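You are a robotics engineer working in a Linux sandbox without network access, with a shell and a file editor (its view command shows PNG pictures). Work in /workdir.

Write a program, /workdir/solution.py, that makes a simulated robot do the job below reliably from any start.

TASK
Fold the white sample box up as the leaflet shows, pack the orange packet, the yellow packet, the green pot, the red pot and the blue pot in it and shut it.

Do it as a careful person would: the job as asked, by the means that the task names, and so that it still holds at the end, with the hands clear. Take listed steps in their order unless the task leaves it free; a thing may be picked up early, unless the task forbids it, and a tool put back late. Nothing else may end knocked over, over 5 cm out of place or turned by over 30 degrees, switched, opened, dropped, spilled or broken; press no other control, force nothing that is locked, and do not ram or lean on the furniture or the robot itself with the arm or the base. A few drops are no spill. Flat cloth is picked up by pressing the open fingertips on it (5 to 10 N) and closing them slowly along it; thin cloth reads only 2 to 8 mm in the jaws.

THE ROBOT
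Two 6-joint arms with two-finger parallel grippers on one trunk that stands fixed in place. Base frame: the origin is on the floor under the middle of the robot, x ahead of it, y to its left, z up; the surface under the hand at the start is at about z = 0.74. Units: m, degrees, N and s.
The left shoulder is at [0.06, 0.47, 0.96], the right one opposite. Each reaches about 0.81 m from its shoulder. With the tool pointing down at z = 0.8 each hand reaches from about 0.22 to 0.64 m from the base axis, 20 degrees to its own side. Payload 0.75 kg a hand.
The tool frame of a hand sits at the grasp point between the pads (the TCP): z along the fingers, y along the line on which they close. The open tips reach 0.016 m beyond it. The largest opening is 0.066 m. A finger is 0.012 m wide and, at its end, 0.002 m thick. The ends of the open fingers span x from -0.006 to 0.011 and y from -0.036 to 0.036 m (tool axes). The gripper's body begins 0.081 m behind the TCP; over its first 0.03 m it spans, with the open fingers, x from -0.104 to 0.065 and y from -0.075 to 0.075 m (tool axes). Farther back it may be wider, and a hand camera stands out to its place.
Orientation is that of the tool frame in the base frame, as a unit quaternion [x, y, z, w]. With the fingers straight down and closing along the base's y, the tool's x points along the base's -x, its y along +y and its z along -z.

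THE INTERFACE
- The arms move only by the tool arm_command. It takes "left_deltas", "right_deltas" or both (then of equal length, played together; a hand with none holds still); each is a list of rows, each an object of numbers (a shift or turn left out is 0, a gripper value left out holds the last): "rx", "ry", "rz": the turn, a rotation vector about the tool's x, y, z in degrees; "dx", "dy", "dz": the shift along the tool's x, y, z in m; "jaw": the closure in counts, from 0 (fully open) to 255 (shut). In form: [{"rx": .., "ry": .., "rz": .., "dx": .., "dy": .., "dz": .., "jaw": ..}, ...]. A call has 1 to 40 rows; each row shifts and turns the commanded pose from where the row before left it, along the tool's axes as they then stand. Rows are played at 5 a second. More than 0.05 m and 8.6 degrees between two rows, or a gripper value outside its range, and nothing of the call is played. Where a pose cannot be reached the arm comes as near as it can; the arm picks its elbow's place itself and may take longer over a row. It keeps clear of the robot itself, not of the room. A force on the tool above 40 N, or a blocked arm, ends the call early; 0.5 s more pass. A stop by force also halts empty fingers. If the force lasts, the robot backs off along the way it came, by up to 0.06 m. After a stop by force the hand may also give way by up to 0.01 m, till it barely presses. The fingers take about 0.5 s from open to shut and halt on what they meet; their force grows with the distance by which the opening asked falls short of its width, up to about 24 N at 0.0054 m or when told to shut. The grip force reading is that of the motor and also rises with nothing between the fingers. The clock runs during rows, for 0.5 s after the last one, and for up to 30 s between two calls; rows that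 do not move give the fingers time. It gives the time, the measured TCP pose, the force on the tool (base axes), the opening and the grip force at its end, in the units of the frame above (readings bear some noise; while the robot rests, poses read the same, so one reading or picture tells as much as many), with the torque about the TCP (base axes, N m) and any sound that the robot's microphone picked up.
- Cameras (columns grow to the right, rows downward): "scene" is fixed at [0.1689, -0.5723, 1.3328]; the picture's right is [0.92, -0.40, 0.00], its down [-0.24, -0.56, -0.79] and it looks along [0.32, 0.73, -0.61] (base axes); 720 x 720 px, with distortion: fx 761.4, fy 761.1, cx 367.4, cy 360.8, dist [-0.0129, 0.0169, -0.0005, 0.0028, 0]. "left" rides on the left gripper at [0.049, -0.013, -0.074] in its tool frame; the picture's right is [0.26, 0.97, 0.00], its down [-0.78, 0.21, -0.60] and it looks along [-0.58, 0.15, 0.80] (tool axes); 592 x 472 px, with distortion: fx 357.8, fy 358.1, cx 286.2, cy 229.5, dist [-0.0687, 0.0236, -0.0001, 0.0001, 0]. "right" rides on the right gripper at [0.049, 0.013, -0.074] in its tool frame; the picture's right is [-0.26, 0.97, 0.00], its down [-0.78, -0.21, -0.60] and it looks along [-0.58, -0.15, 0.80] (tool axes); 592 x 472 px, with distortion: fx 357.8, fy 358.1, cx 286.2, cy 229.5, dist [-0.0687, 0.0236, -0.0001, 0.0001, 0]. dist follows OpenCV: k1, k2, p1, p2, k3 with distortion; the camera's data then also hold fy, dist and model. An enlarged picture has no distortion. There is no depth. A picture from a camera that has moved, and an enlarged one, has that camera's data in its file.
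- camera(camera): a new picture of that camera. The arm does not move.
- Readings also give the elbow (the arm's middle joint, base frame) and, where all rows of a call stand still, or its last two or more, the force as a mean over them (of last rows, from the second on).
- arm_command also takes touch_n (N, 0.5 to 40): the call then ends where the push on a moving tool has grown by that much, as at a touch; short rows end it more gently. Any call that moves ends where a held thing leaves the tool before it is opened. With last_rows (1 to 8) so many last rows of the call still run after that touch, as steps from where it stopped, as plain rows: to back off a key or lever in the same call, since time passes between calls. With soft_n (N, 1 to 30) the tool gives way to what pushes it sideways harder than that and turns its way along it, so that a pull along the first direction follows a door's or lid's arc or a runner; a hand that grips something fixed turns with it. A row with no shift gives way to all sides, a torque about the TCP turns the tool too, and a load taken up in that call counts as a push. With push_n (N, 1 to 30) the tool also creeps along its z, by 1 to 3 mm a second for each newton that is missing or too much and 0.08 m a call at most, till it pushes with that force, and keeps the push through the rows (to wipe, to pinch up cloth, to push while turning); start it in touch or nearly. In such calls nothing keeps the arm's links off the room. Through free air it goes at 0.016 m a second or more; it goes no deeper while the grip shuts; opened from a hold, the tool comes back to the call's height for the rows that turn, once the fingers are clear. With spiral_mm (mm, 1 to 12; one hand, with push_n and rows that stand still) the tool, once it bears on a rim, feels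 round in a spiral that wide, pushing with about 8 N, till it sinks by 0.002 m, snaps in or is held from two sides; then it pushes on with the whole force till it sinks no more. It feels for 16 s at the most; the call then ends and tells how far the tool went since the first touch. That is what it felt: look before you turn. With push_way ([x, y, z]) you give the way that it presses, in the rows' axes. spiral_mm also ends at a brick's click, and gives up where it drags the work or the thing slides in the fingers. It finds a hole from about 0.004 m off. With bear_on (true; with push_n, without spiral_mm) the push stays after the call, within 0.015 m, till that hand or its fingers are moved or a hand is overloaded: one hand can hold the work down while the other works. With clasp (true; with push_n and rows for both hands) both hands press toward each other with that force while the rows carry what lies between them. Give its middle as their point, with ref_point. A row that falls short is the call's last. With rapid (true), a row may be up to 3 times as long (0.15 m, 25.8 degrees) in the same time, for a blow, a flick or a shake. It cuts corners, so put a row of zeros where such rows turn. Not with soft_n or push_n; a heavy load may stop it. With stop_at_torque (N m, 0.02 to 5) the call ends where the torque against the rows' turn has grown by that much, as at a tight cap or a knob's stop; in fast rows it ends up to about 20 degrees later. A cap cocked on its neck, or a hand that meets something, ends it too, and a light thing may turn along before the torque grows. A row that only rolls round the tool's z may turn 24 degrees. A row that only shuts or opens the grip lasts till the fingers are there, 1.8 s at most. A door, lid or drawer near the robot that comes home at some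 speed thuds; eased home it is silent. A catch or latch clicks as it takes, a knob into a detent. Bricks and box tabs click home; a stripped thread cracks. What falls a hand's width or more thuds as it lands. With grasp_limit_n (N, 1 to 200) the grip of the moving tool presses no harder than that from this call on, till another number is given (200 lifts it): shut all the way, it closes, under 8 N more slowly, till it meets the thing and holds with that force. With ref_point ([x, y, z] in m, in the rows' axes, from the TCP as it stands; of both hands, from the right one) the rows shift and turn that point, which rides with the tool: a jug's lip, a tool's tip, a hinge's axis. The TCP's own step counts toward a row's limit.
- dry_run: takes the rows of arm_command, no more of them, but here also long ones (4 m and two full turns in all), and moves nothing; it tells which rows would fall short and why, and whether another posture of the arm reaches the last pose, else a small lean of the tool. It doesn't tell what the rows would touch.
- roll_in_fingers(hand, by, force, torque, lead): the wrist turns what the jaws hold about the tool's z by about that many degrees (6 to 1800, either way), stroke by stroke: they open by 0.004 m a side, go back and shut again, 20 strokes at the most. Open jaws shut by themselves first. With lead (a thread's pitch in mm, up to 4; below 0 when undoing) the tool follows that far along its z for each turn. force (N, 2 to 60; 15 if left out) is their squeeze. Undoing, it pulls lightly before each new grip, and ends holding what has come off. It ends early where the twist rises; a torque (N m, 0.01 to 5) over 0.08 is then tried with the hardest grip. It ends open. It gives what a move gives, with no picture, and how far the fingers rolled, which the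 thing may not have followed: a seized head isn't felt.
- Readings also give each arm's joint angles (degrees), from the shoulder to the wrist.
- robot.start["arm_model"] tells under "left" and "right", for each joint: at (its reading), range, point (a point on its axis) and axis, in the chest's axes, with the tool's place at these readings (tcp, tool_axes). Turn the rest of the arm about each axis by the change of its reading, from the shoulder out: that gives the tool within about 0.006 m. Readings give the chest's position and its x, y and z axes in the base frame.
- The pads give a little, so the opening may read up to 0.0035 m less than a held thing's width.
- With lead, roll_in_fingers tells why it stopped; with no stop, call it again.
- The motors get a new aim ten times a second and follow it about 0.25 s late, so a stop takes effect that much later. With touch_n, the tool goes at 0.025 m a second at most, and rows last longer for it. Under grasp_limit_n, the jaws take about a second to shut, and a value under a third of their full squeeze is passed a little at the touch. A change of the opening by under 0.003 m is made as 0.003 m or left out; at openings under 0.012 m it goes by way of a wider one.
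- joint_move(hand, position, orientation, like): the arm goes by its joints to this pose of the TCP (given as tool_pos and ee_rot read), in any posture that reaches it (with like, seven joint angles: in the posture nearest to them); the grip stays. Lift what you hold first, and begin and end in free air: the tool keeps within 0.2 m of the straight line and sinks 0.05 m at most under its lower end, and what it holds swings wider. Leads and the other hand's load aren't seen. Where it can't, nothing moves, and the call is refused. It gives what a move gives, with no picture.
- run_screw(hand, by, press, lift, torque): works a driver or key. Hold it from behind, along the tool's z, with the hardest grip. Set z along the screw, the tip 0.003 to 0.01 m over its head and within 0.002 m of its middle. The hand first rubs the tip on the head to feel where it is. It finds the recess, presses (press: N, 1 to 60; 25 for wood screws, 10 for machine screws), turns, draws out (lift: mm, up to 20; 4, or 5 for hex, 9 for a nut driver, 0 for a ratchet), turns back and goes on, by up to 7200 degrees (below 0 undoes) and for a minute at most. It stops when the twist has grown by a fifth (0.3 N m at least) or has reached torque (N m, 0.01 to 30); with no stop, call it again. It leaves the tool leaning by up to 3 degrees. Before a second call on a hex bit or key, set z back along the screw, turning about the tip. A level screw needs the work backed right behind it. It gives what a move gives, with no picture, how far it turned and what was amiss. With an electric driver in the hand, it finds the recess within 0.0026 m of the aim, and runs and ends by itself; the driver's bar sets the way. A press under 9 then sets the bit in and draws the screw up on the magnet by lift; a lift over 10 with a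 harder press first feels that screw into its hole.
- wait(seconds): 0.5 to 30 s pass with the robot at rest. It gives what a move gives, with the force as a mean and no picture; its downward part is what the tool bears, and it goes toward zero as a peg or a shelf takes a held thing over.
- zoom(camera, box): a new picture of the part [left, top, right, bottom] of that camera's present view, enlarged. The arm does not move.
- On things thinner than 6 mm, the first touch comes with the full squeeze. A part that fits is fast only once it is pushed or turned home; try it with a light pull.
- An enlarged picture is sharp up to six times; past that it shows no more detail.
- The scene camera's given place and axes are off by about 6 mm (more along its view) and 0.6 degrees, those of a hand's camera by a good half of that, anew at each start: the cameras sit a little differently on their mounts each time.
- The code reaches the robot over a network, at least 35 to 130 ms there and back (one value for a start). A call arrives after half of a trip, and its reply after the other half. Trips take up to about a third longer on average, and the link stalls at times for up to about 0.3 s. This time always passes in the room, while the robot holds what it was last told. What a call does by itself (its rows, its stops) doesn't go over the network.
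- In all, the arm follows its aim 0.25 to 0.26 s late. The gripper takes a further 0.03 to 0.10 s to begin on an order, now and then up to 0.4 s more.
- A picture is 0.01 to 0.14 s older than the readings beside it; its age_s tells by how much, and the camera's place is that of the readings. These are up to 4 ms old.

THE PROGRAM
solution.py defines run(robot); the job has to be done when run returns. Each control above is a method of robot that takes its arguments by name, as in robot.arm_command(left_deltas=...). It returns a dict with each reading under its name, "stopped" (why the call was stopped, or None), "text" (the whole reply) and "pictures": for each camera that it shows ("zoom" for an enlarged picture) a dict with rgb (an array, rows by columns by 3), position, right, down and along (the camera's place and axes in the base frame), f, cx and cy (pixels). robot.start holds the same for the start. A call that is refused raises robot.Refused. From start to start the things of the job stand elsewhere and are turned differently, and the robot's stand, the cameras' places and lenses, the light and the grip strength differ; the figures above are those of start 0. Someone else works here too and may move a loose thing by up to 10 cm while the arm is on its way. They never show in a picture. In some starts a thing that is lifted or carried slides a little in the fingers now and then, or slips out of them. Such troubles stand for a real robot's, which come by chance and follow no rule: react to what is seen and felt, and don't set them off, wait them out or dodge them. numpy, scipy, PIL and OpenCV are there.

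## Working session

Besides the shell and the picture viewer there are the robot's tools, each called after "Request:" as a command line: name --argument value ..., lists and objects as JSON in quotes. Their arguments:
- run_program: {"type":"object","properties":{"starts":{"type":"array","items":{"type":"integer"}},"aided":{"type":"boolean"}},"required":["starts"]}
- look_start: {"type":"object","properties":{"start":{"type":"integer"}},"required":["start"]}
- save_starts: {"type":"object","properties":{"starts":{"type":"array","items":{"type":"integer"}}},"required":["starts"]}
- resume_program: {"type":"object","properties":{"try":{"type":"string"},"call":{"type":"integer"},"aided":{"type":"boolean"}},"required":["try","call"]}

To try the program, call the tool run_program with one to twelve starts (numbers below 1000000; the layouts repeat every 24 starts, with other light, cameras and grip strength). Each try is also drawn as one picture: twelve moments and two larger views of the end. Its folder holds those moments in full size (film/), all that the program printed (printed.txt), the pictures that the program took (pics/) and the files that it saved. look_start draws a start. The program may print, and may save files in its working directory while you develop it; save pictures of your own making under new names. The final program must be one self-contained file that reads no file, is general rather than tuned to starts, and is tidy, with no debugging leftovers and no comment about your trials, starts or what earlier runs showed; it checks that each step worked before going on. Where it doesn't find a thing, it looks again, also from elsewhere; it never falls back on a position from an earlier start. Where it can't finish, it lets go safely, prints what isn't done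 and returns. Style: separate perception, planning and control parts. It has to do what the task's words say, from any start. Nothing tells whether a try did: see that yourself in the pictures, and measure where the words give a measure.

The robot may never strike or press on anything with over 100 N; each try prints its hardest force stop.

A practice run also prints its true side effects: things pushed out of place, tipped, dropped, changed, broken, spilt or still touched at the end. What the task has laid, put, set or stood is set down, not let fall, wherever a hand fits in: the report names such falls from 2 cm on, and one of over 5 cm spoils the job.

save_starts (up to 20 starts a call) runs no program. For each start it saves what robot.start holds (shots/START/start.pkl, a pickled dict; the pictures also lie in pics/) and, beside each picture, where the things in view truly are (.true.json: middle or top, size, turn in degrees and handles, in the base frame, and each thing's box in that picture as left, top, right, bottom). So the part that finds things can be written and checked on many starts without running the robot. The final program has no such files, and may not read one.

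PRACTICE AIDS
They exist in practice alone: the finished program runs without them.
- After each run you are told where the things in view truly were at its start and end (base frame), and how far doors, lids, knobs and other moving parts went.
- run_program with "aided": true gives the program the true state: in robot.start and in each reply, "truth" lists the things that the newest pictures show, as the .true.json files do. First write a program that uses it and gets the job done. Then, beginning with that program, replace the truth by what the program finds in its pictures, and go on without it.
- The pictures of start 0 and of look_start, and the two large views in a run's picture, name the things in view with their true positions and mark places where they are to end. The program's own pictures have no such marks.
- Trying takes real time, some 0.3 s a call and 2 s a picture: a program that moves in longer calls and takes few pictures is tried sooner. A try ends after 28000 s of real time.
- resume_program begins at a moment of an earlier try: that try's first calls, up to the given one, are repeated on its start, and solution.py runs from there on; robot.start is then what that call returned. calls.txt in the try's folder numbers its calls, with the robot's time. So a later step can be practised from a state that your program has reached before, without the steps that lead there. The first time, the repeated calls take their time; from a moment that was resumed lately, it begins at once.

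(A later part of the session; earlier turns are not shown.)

View /workdir/ends_098.jpg

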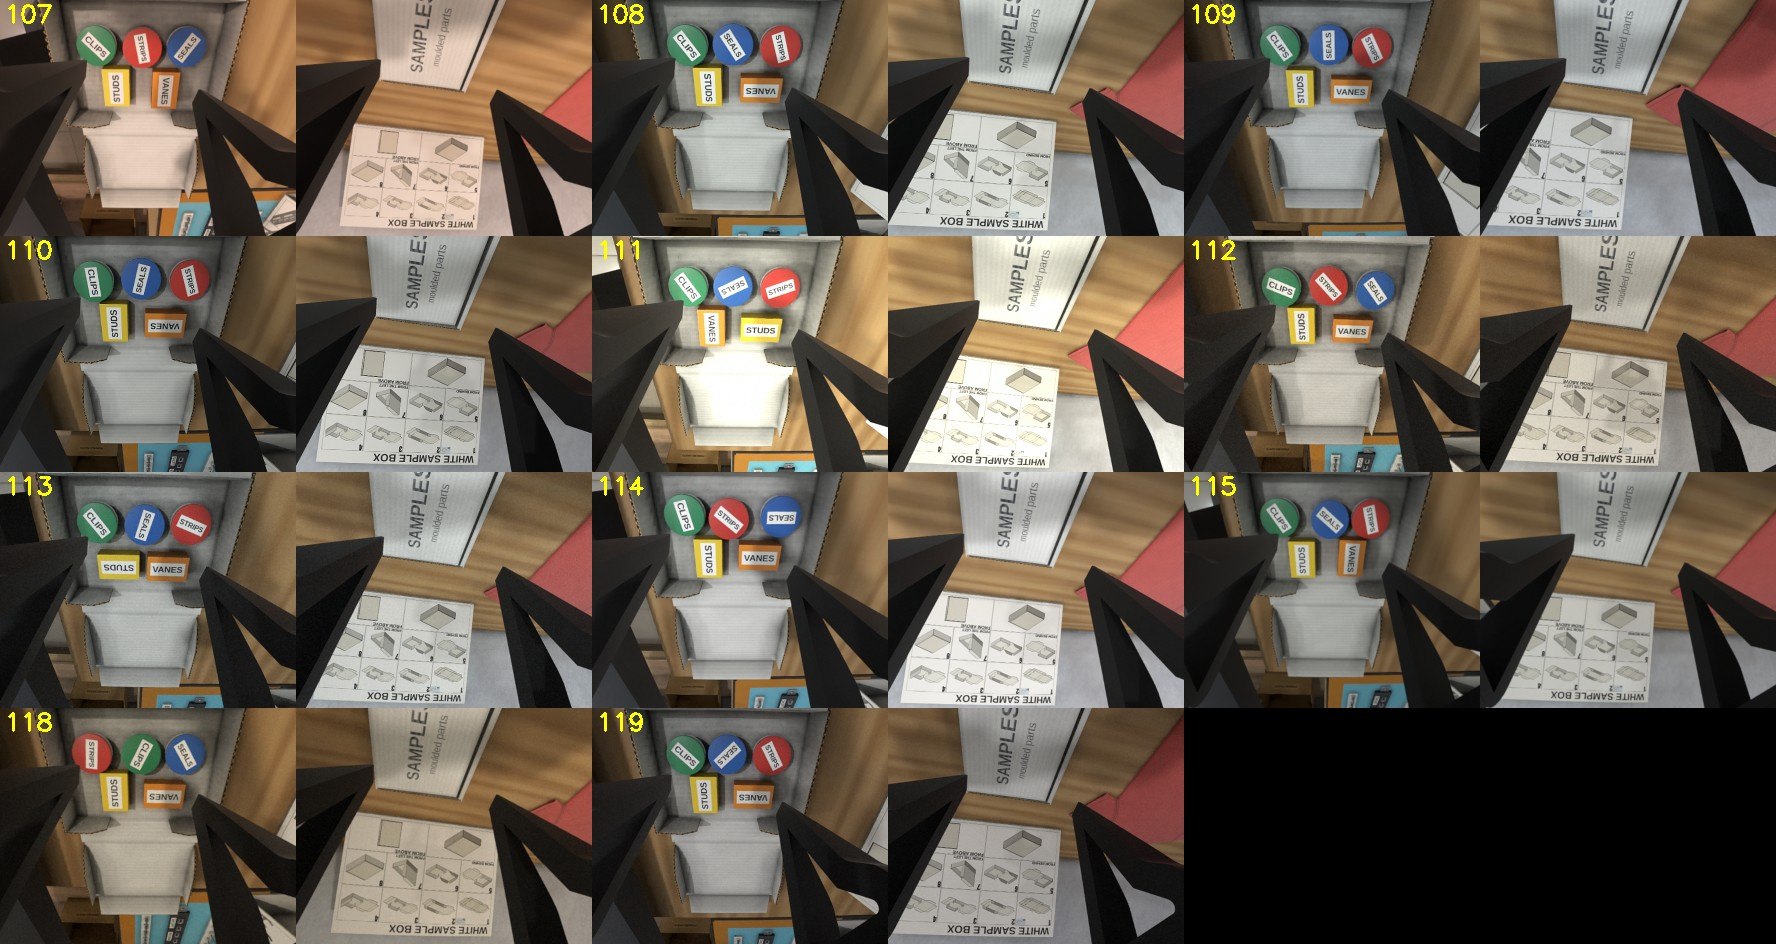

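View /workdir/a.jpg

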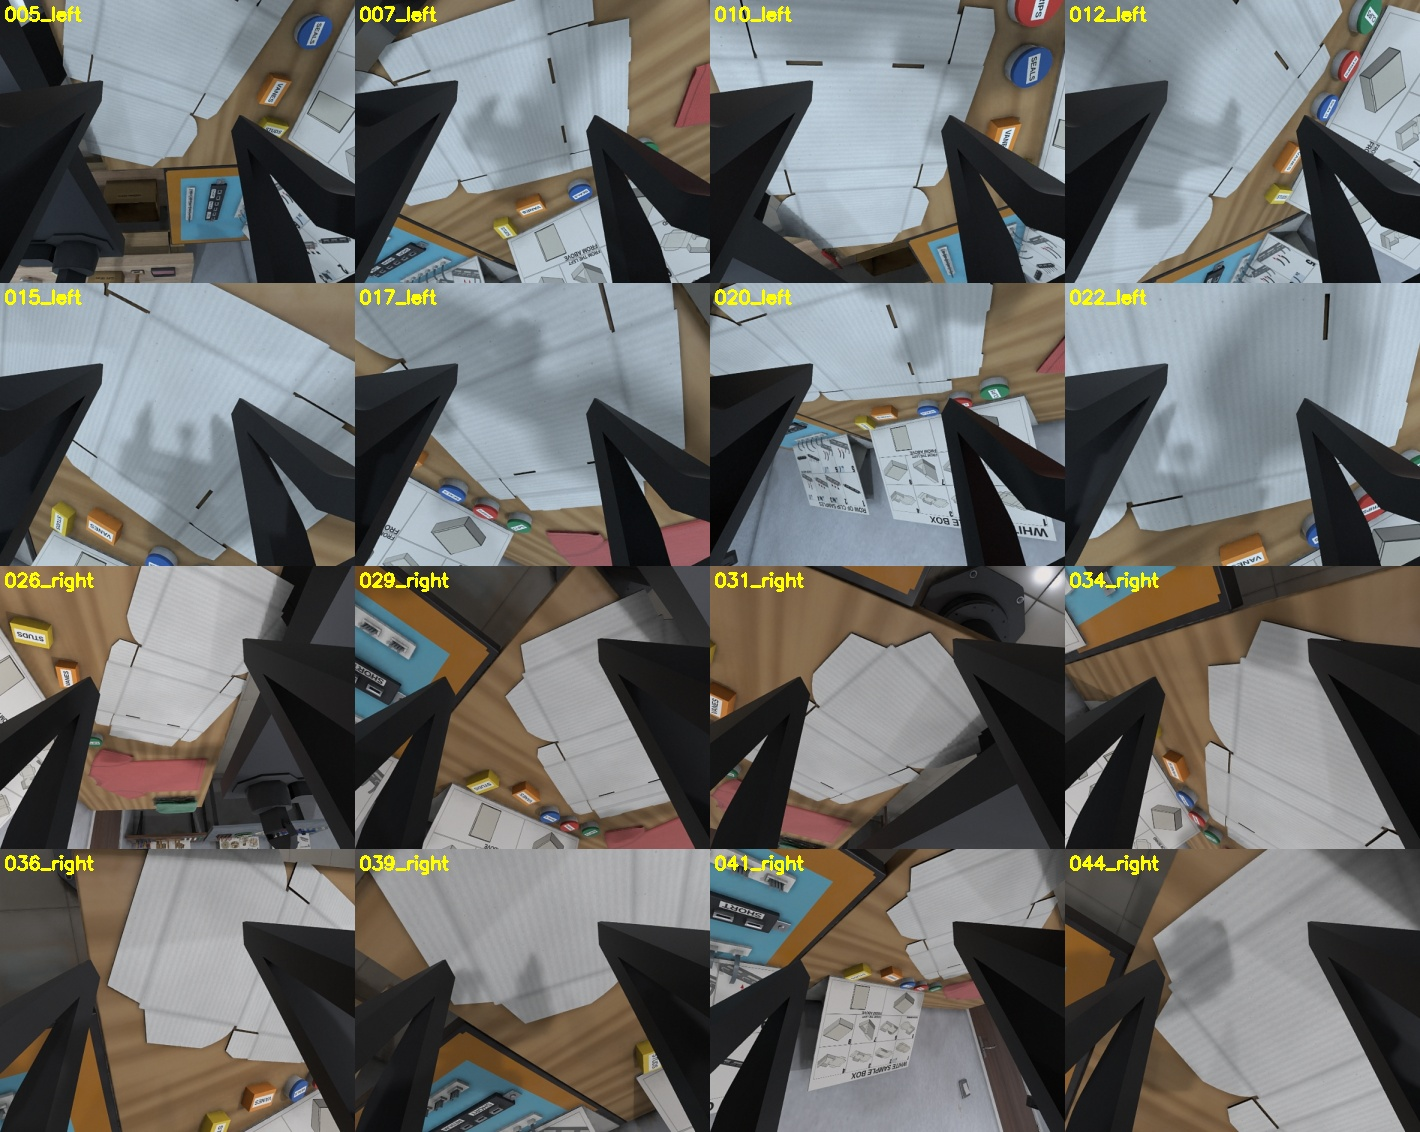

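```bash
cd /workdir; grep -n "#dev" solution.py | head -40; sed -n '/def survey/,/def /p' p/70_job.py
```

```text
326:        self.shot = shot  #dev
513:        self.debug = pixels  #dev
567:    print('   still', in_sight.mean().round(2), shown[in_sight].mean().round(2))  #dev
1199:        self.calls = 0  #dev
1205:        self.calls += 1  #dev
1208:        debug_reply(self, name)  #dev
1292:    def tell(self, tag):  #dev
1293:        say(self.arm, tag + ' o%.1f' % self.tip(1)[2], self.straddle.crease, -self.straddle.outer)  #dev
1316:        self.tell('B')  #dev
1319:            self.tell('close')  #dev
1324:        self.tell('nip')  #dev
1326:        self.tell('roll14')  #dev
1330:        self.tell('roll24')  #dev
1340:        self.tell('pinch')  #dev
1343:        self.tell('roll46')  #dev
1354:        self.tell('way')  #dev
1357:        self.tell('to%d w%.1f' % (angle, last.width))  #dev
1399:    say(arm, 'top', box.frame())  #dev
1416:    say(arm, 'pinch', straddle.crease)  #dev
1421:    say(arm, 'bend', straddle.crease)  #dev
1433:    def tell(tag):  #dev
1434:        say(arm, tag, straddle.crease, -straddle.outer)  #dev
1439:    tell('push')  #dev
1442:        tell('press')  #dev
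1449:        tell('%d,%d' % inner)  #dev
1459:        say(arm, 'ready', straddle.crease, -straddle.outer)  #dev
1462:        say(arm, 'squeeze', straddle.crease)  #dev
1468:        say(arm, 'slide', straddle.crease)  #dev
1470:        say(arm, 'slide', straddle.crease)  #dev
1473:    say(arm, 'away', straddle.crease)  #dev
1482:    say(arm, 'down', box.frame())  #dev
1497:    say(arm, 'lift%d' % top, box.frame())  #dev
1513:    say(arm, 'up', box.frame())  #dev
1516:    say(arm, 'ajar', box.frame())  #dev
1530:    glance(left, '65', box)  #dev
1533:    glance(left, 'push', box)  #dev
1536:    glance(left, '73', box)  #dev
1542:        glance(left, 'v%d' % v, box)  #dev
1551:    say(arm, 'home', box.frame())  #dev
1554:    say(arm, 'off', box.frame())  #dev
    def survey(self):
        """Finds the flat blank, and calibrates both arms on it."""
        sightings, box = [], Box((360, 60, 0))
        self.park("right", "left")
        for hand in HANDS:
            arm, side = self.body[hand], OWN_SIDE[hand]
            for x, y, height in ((370, 250, 340), (330, 120, 340), (420, 330, 300)):
                view = arm.view_from(viewpoint(hand, (x, y * side, TABLE + height), (370, (y - 220) * side, TABLE)))
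                found = best_place([view], best_place([view], Box((360, 60, 0)), 240, 90, 12), 24, 8, 4)
                if Sighting(hand, arm.joints, arm.mount, view, found).fit.shows_box():
                    break
            else:
                raise Setback("the blank is not to be seen")
            box = box if sightings else found
            for goal in survey_poses(hand, box):
                view = arm.view_from(goal)
                sighting = Sighting(hand, arm.joints, arm.mount, view, best_place([view], box, 48, 8, 6))
                print('   sighting', hand, sighting.fit.good.sum(), '%.2f' % sighting.fit.share(sighting.fit.on_table))  #dev
                if sighting.fit.shows_box() and sighting.fit.share(sighting.fit.on_table) > 0.75:
                    sightings.append(sighting)
            self.park(hand)
        errors, place, misfit = calibrate(sightings, box.place)
        print('misfit %.2f' % misfit, place, *errors.values(), sep='\n   ')  #dev
        if misfit > 2.5 or any(sum(s.hand == hand for s in sightings) < 5 for hand in HANDS):
            raise Setback("the views of the blank disagree")
        for hand in HANDS:
            self.body[hand].errors = errors[hand]
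        self.box = Box(place)
        self.place = work_place(self.box)
        gauge(self)  #dev

    def look(self, hand, eye, target, least=1):
```

Request:
run_program --starts '[116]' --aided true

```text
start 116: the program ran to its end; ended at 67 s after 36 calls; force stops 0; side effects: none; picture: runs/099_start116/film.png
truly, at the start (base frame, m): white sample box middle [0.38, 0.14, 0.741], turned 156.0 degrees; orange packet middle [0.566, 0.033, 0.75], turned -103.0 degrees; white sample box inside top [0.379, 0.138, 0.743], turned 156.0 degrees; yellow packet middle [0.592, -0.062, 0.75], turned -19.0 degrees; green pot middle [0.586, 0.279, 0.75], turned 177.0 degrees; red pot middle [0.6, 0.208, 0.75], turned -102.0 degrees; blue pot middle [0.598, 0.136, 0.75], turned -91.0 degrees; white sample box inner wall middle [0.444, 0.286, 0.741], turned to -0.0 degrees (shut 90.0, open 0.0); white sample box wall top middle [0.434, 0.262, 0.741], turned to -0.0 degrees (shut 90.0, open 0.0); white sample box right front ear middle [0.308, 0.289, 0.741], turned to -0.0 degrees (shut 90.0, open 0.0); white sample box front wall middle [0.423, 0.237, 0.741], turned to -0.0 degrees (shut 90.0, open 0.0); ink pad middle [0.31, -0.898, 0.828], turned 180.0 degrees; white sample box right side middle [0.265, 0.191, 0.741], turned to 0.0 degrees (shut 90.0, open 0.0); white sample box left front ear middle [0.538, 0.187, 0.741], turned to -0.0 degrees (shut 90.0, open 0.0); upright grey clip middle [0.425, -0.418, 0.753], turned -90.0 degrees; small red t-shirt middle [0.476, 0.605, 0.742], its own corners (two of the hem, then the upper outer ends) [[0.245, 0.438, 0.742], [0.245, 0.771, 0.742], [0.591, 0.857, 0.743], [0.591, 0.353, 0.743]],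 the middle of its top edge [0.679, 0.605, 0.742], 100% lying open
truly, at the end (base frame, m): white sample box middle [0.38, 0.14, 0.741], turned 156.0 degrees; orange packet middle [0.566, 0.033, 0.75], turned -103.0 degrees; white sample box inside top [0.379, 0.138, 0.743], turned 156.0 degrees; green pot middle [0.586, 0.279, 0.75], turned 177.0 degrees; red pot middle [0.6, 0.208, 0.75], turned -102.0 degrees; blue pot middle [0.598, 0.136, 0.75], turned -91.0 degrees; upright grey clip middle [0.425, -0.382, 0.753], turned -90.0 degrees; upright grey clip middle [0.425, -0.346, 0.753], turned -90.0 degrees; upright grey clip middle [0.425, -0.418, 0.753], turned -90.0 degrees; upright grey clip middle [0.425, -0.31, 0.753], turned -90.0 degrees; white sample box right front ear middle [0.308, 0.289, 0.741], turned to -0.0 degrees (shut 90.0, open 0.0); white sample box inner wall middle [0.444, 0.286, 0.741], turned to -0.0 degrees (shut 90.0, open 0.0); white sample box wall top middle [0.434, 0.262, 0.741], turned to -0.0 degrees (shut 90.0, open 0.0); white sample box front wall middle [0.423, 0.237, 0.741], turned to -0.0 degrees (shut 90.0, open 0.0); white sample box right side middle [0.265, 0.191, 0.741], turned to 0.0 degrees (shut 90.0, open 0.0); small red t-shirt middle [0.476, 0.605, 0.742], its own corners (two of the hem, then the upper outer ends) [[0.245, 0.438, 0.742], [0.245, 0.771, 0.742], [0.591, 0.857, 0.743], [0.591, 0.353, 0.743]], the middle of its top edge [0.679, 0.605, 0.742], 100% lying open
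truly, parts that move: white sample box inner wall turns from 90 (shut) to 0 (open) degrees: -0 at the start, -0 to -0 on the way, -0 at the end; white sample box wall top turns from 90 (shut) to 0 (open) degrees: -0 at the start, -0 to -0 on the way, -0 at the end; white sample box right front ear turns from 90 (shut) to 0 (open) degrees: -0 at the start, -0 to -0 on the way, -0 at the end; white sample box front wall turns from 90 (shut) to 0 (open) degrees: -0 at the start, -0 to -0 on the way, -0 at the end; white sample box right side turns from 90 (shut) to 0 (open) degrees: 0 at the start, 0 to 0 on the way, 0 at the end; white sample box left front ear turns from 90 (shut) to 0 (open) degrees: -0 at the start, -0 to -0 on the way, -0 at the end; white sample box back wall turns from 90 (shut) to 0 (open) degrees: -0 at the start, -0 to -0 on the way, -0 at the end; white sample box right back ear turns from 90 (shut) to 0 (open) degrees: 0 at the start, 0 to 0 on the way, 0 at the end
```

```bash
cd /workdir; ls runs/099_start116; cat runs/099_start116/out.txt; cat runs/099_start116/printed.txt; cat p/35_see2.py; sed -n '/def survey_poses/,/^def /p' p/40_plan.py; ls runs/098_start116; cat runs/098_start116/printed.txt
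```

```text
calls.txt
film
film.png
out.txt
pics
printed.txt
solution.py
   sighting left 233 0.92
   sighting left 101 0.40
   sighting left 164 0.98
   sighting left 108 0.74
   sighting left 167 0.96
   sighting left 184 0.90
   sighting left 103 0.91
   sighting right 242 0.96
   sighting right 193 0.92
   sighting right 20 0.07
   sighting right 210 0.95
   sighting right 2 0.02
   sighting right 229 0.98
   sighting right 7 0.09
misfit 0.77
   [375.51 145.41 -23.4 ]
   [-1.02  0.04 -0.2   4.64  1.46  0.58  1.25 -1.03 -2.48  0.12 -0.12 -0.09 -2.79 -1.49 -1.08]
   [-0.25  0.28 -0.47  2.09  1.35 -0.62  1.72 -0.67  7.49 -0.01  0.03 -0.03  2.78  1.42 -0.3 ]
Setback: the views of the blank disagree.
SETBACK 36 the views of the blank disagree
Traceback (most recent call last):
  File "solution.py", line 2000, in attempt
    step()
    ~~~~^^
  File "solution.py", line 1657, in survey
    raise Setback("the views of the blank disagree")
<run_path>.Setback: the views of the blank disagree

During handling of the above exception, another exception occurred:

Traceback (most recent call last):
  File "solution.py", line 2107, in run
    try: _run(robot)
         ~~~~^^^^^^^
  File "solution.py", line 2016, in run
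    trouble = job.attempt(step)
  File "solution.py", line 2006, in attempt
    dev_setback()  #dev
    ~~~~~~~~~~~^^
  File "solution.py", line 2075, in dev_setback
    if DEV['setbacks']>DEV.get('most',5) or DEV['mark']>1350: raise RuntimeError('enough')
                                                              ^^^^^^^^^^^^^^^^^^^^^^^^^^^^
RuntimeError: enough
# ---------------------------------------------------------------------- finding the goods

FAN = np.array([(cos(a), sin(a)) for a in range(0, 360, 15)])


def coloured(view, name, least):
    """The mask of all that has the item's colour and is at least so vivid."""
    hue, vividness, light = cv2.split(cv2.cvtColor(view.rgb, cv2.COLOR_RGB2HSV))
    low, high = HUES[name]
    return (((hue - low) % 360 < high - low) & (vividness > least) & (light > 0.2)).astype(np.uint8)


def coloured_patches(view, name):
    """The outline of each patch in the item's colour, taken at several degrees of vividness."""
    for least in (0.3, 0.42, 0.53, 0.6):
        mask = cv2.morphologyEx(coloured(view, name, least), cv2.MORPH_CLOSE, disc(1))
        for contour in cv2.findContours(mask, cv2.RETR_EXTERNAL, cv2.CHAIN_APPROX_NONE)[0]:
            if len(contour) > 50:
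                yield contour[:, 0].astype(float)


def still_there(view, item):
    """Whether the rim of the item's top shows where it should, as far as the fingers leave it in sight."""
    pixels = view.project(item.point + 0.9 * (item.outline() - item.point) + ITEM_HEIGHT * Z)
    slack = 3.5 * view.lens[0, 0] / np.linalg.norm(view.pose[:3, 3] - item.point)
    in_sight = sample(view.clear, pixels) > 0.99
    shown = sample(cv2.dilate(coloured(view, item.name, VIVID[item.name]), disc(slack)).astype(np.float32), pixels) > 0.5
    print('   still', in_sight.mean().round(2), shown[in_sight].mean().round(2))  #dev
    return in_sight.mean() > 0.2 and shown[in_sight].mean() > 0.8


def fit_item(view, name, patch, box):
    """The item whose coloured part covers this patch best, and the mismatch in mm."""
    middle = view.ground([patch.mean(0)], TABLE + ITEM_HEIGHT - 5)[0]
    base = box.resting(middle)[2]
    scale = np.linalg.norm(middle - view.pose[:3, 3]) / view.lens[0, 0]
    extents = (patch @ FAN.T).max(0) + 0.5
    if not 35 < (extents + np.roll(extents, len(FAN) // 2)).max() * scale < 100:
        return None, np.inf

    def misses(x):
        return ((view.project(Item(name, [x[0], x[1], base], x[2]).coloured_corners()) @ FAN.T).max(0) - extents) * scale

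    yaws = [0] if name.endswith("pot") else range(0, 180, 15)
    x = min(([*middle[:2], yaw] for yaw in yaws), key=lambda x: misses(x).std())
    best = least_squares(misses, x, max_nfev=12)
    return Item(name, [*best.x[:2], base], best.x[2]), np.sqrt(np.mean(best.fun**2))


def find_item(view, name, box):
    """The item, if the view shows it whole within the arms' reach."""
    fits = [fit_item(view, name, patch, box) for patch in coloured_patches(view, name)]
    fits = [(item, miss) for item, miss in fits if miss < 1.8 and min(np.linalg.norm(item.point - s) for s in SHOULDER.values()) < 820]
    return min(fits, key=lambda fit: fit[1])[0] if fits else None


def well_seen(view, item):
    """Whether the item is seen from near and steeply enough for its place to be trusted."""
    sight = view.pose[:3, 3] - item.point
    return np.linalg.norm(sight) < 450 and unit(sight)[2] > 0.5


# ------------------------------------------------------------------- calibrating the arms

ERROR_DOUBTS = np.r_[0.5, 0.5, 0.5, 2, 2, 2, [3] * 3, [0.35] * 3, [3] * 3]


def true_pose(hand, joints, errors):
    """Where the tool truly is. The errors are joint offsets, a twist of the camera's mount and a shift of the shoulder."""
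    return pose(errors[12:]) @ forward(hand, joints + errors[:6])


def true_camera(hand, joints, mount, errors):
    return true_pose(hand, joints, errors) @ mount @ twist(errors[6:12])


class Sighting:
    """The pose of a hand's camera relative to the box, beside what the robot read at that moment."""

    def __init__(self, hand, joints, mount, view, box):
        self.hand, self.joints, self.mount = hand, joints, mount
        self.fit = Fit([view], box, [0.01] * 3, (50, 10), {}, (24, 16, 10, 6, 3, 2))
        self.relative = inv(self.fit.box.frame()) @ self.fit.poses[0]
        self.weights = np.linalg.inv(np.linalg.cholesky(self.fit.covariance[:6, :6] / 10 + np.diag([0.3] * 3 + [0.06] * 3)**2))

    def misses(self, place, errors):
        return self.weights @ twist_of(inv(on_table(place) @ self.relative) @ true_camera(self.hand, self.joints, self.mount, errors))


def calibrate(sightings, place):
    """The errors of both arms and the box's place that explain the sightings, and how badly they still fit."""

    def state(x):
        return dict(zip(HANDS, x[3:].reshape(2, -1) * ERROR_DOUBTS)), place + x[:3] * [100, 100, 20]

    def misses(x):
        errors, moved = state(x)
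        return np.concatenate([x] + [s.misses(moved, errors[s.hand]) for s in sightings])

    best = least_squares(misses, np.zeros(3 + 2 * len(ERROR_DOUBTS)))
    return *state(best.x), np.sqrt(np.mean(best.fun**2))


def survey_poses(hand, box):
    """Poses of many wrist postures from which a hand sees its half of the flat blank."""
    side, target = OWN_SIDE[hand], apply(box.frame(), [0, -70 + 100 * OWN_SIDE[hand], 0])
    ahead = bearing(target - SHOULDER[hand])
    for yaw, lean, toward, height in ((0, 0, 0, 210), (-70, 10, 0, 160), (-30, 30, 70, 120), (40, 30, -70, 140),
                                      (80, 10, 0, 120), (0, 35, 0, 180), (10, -15, 0, 100)):
        R = pointing_down(ahead + side * yaw, lean, ahead + side * toward)
        sight = R @ [-0.58, 0, 0.8]
        point = target - sight * height / max(-sight[2], 0.6)
        yield within_reach(hand, pose([np.clip(point[0], 280, 450), point[1], TABLE + height], R))


def crease_watch(hand, name):
calls.txt
film
film.png
pics
printed.txt
solution.py
Setback: the views of the blank disagree.
Setback: the views of the blank disagree.
Setback: the views of the blank disagree.
Setback: the views of the blank disagree.
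Setback: the views of the blank disagree.
Setback: the views of the blank disagree.
Setback: the views of the blank disagree.
Stopped, because the views of the blank disagree. Not done: find the blank; fold up the far side; make room; fold up the near side; fold in the back ears; fold in the front ears; fold and lock the front wall; fold up the wings and the flap; draw the box near; pack the packets and the pots; shut the lid
```

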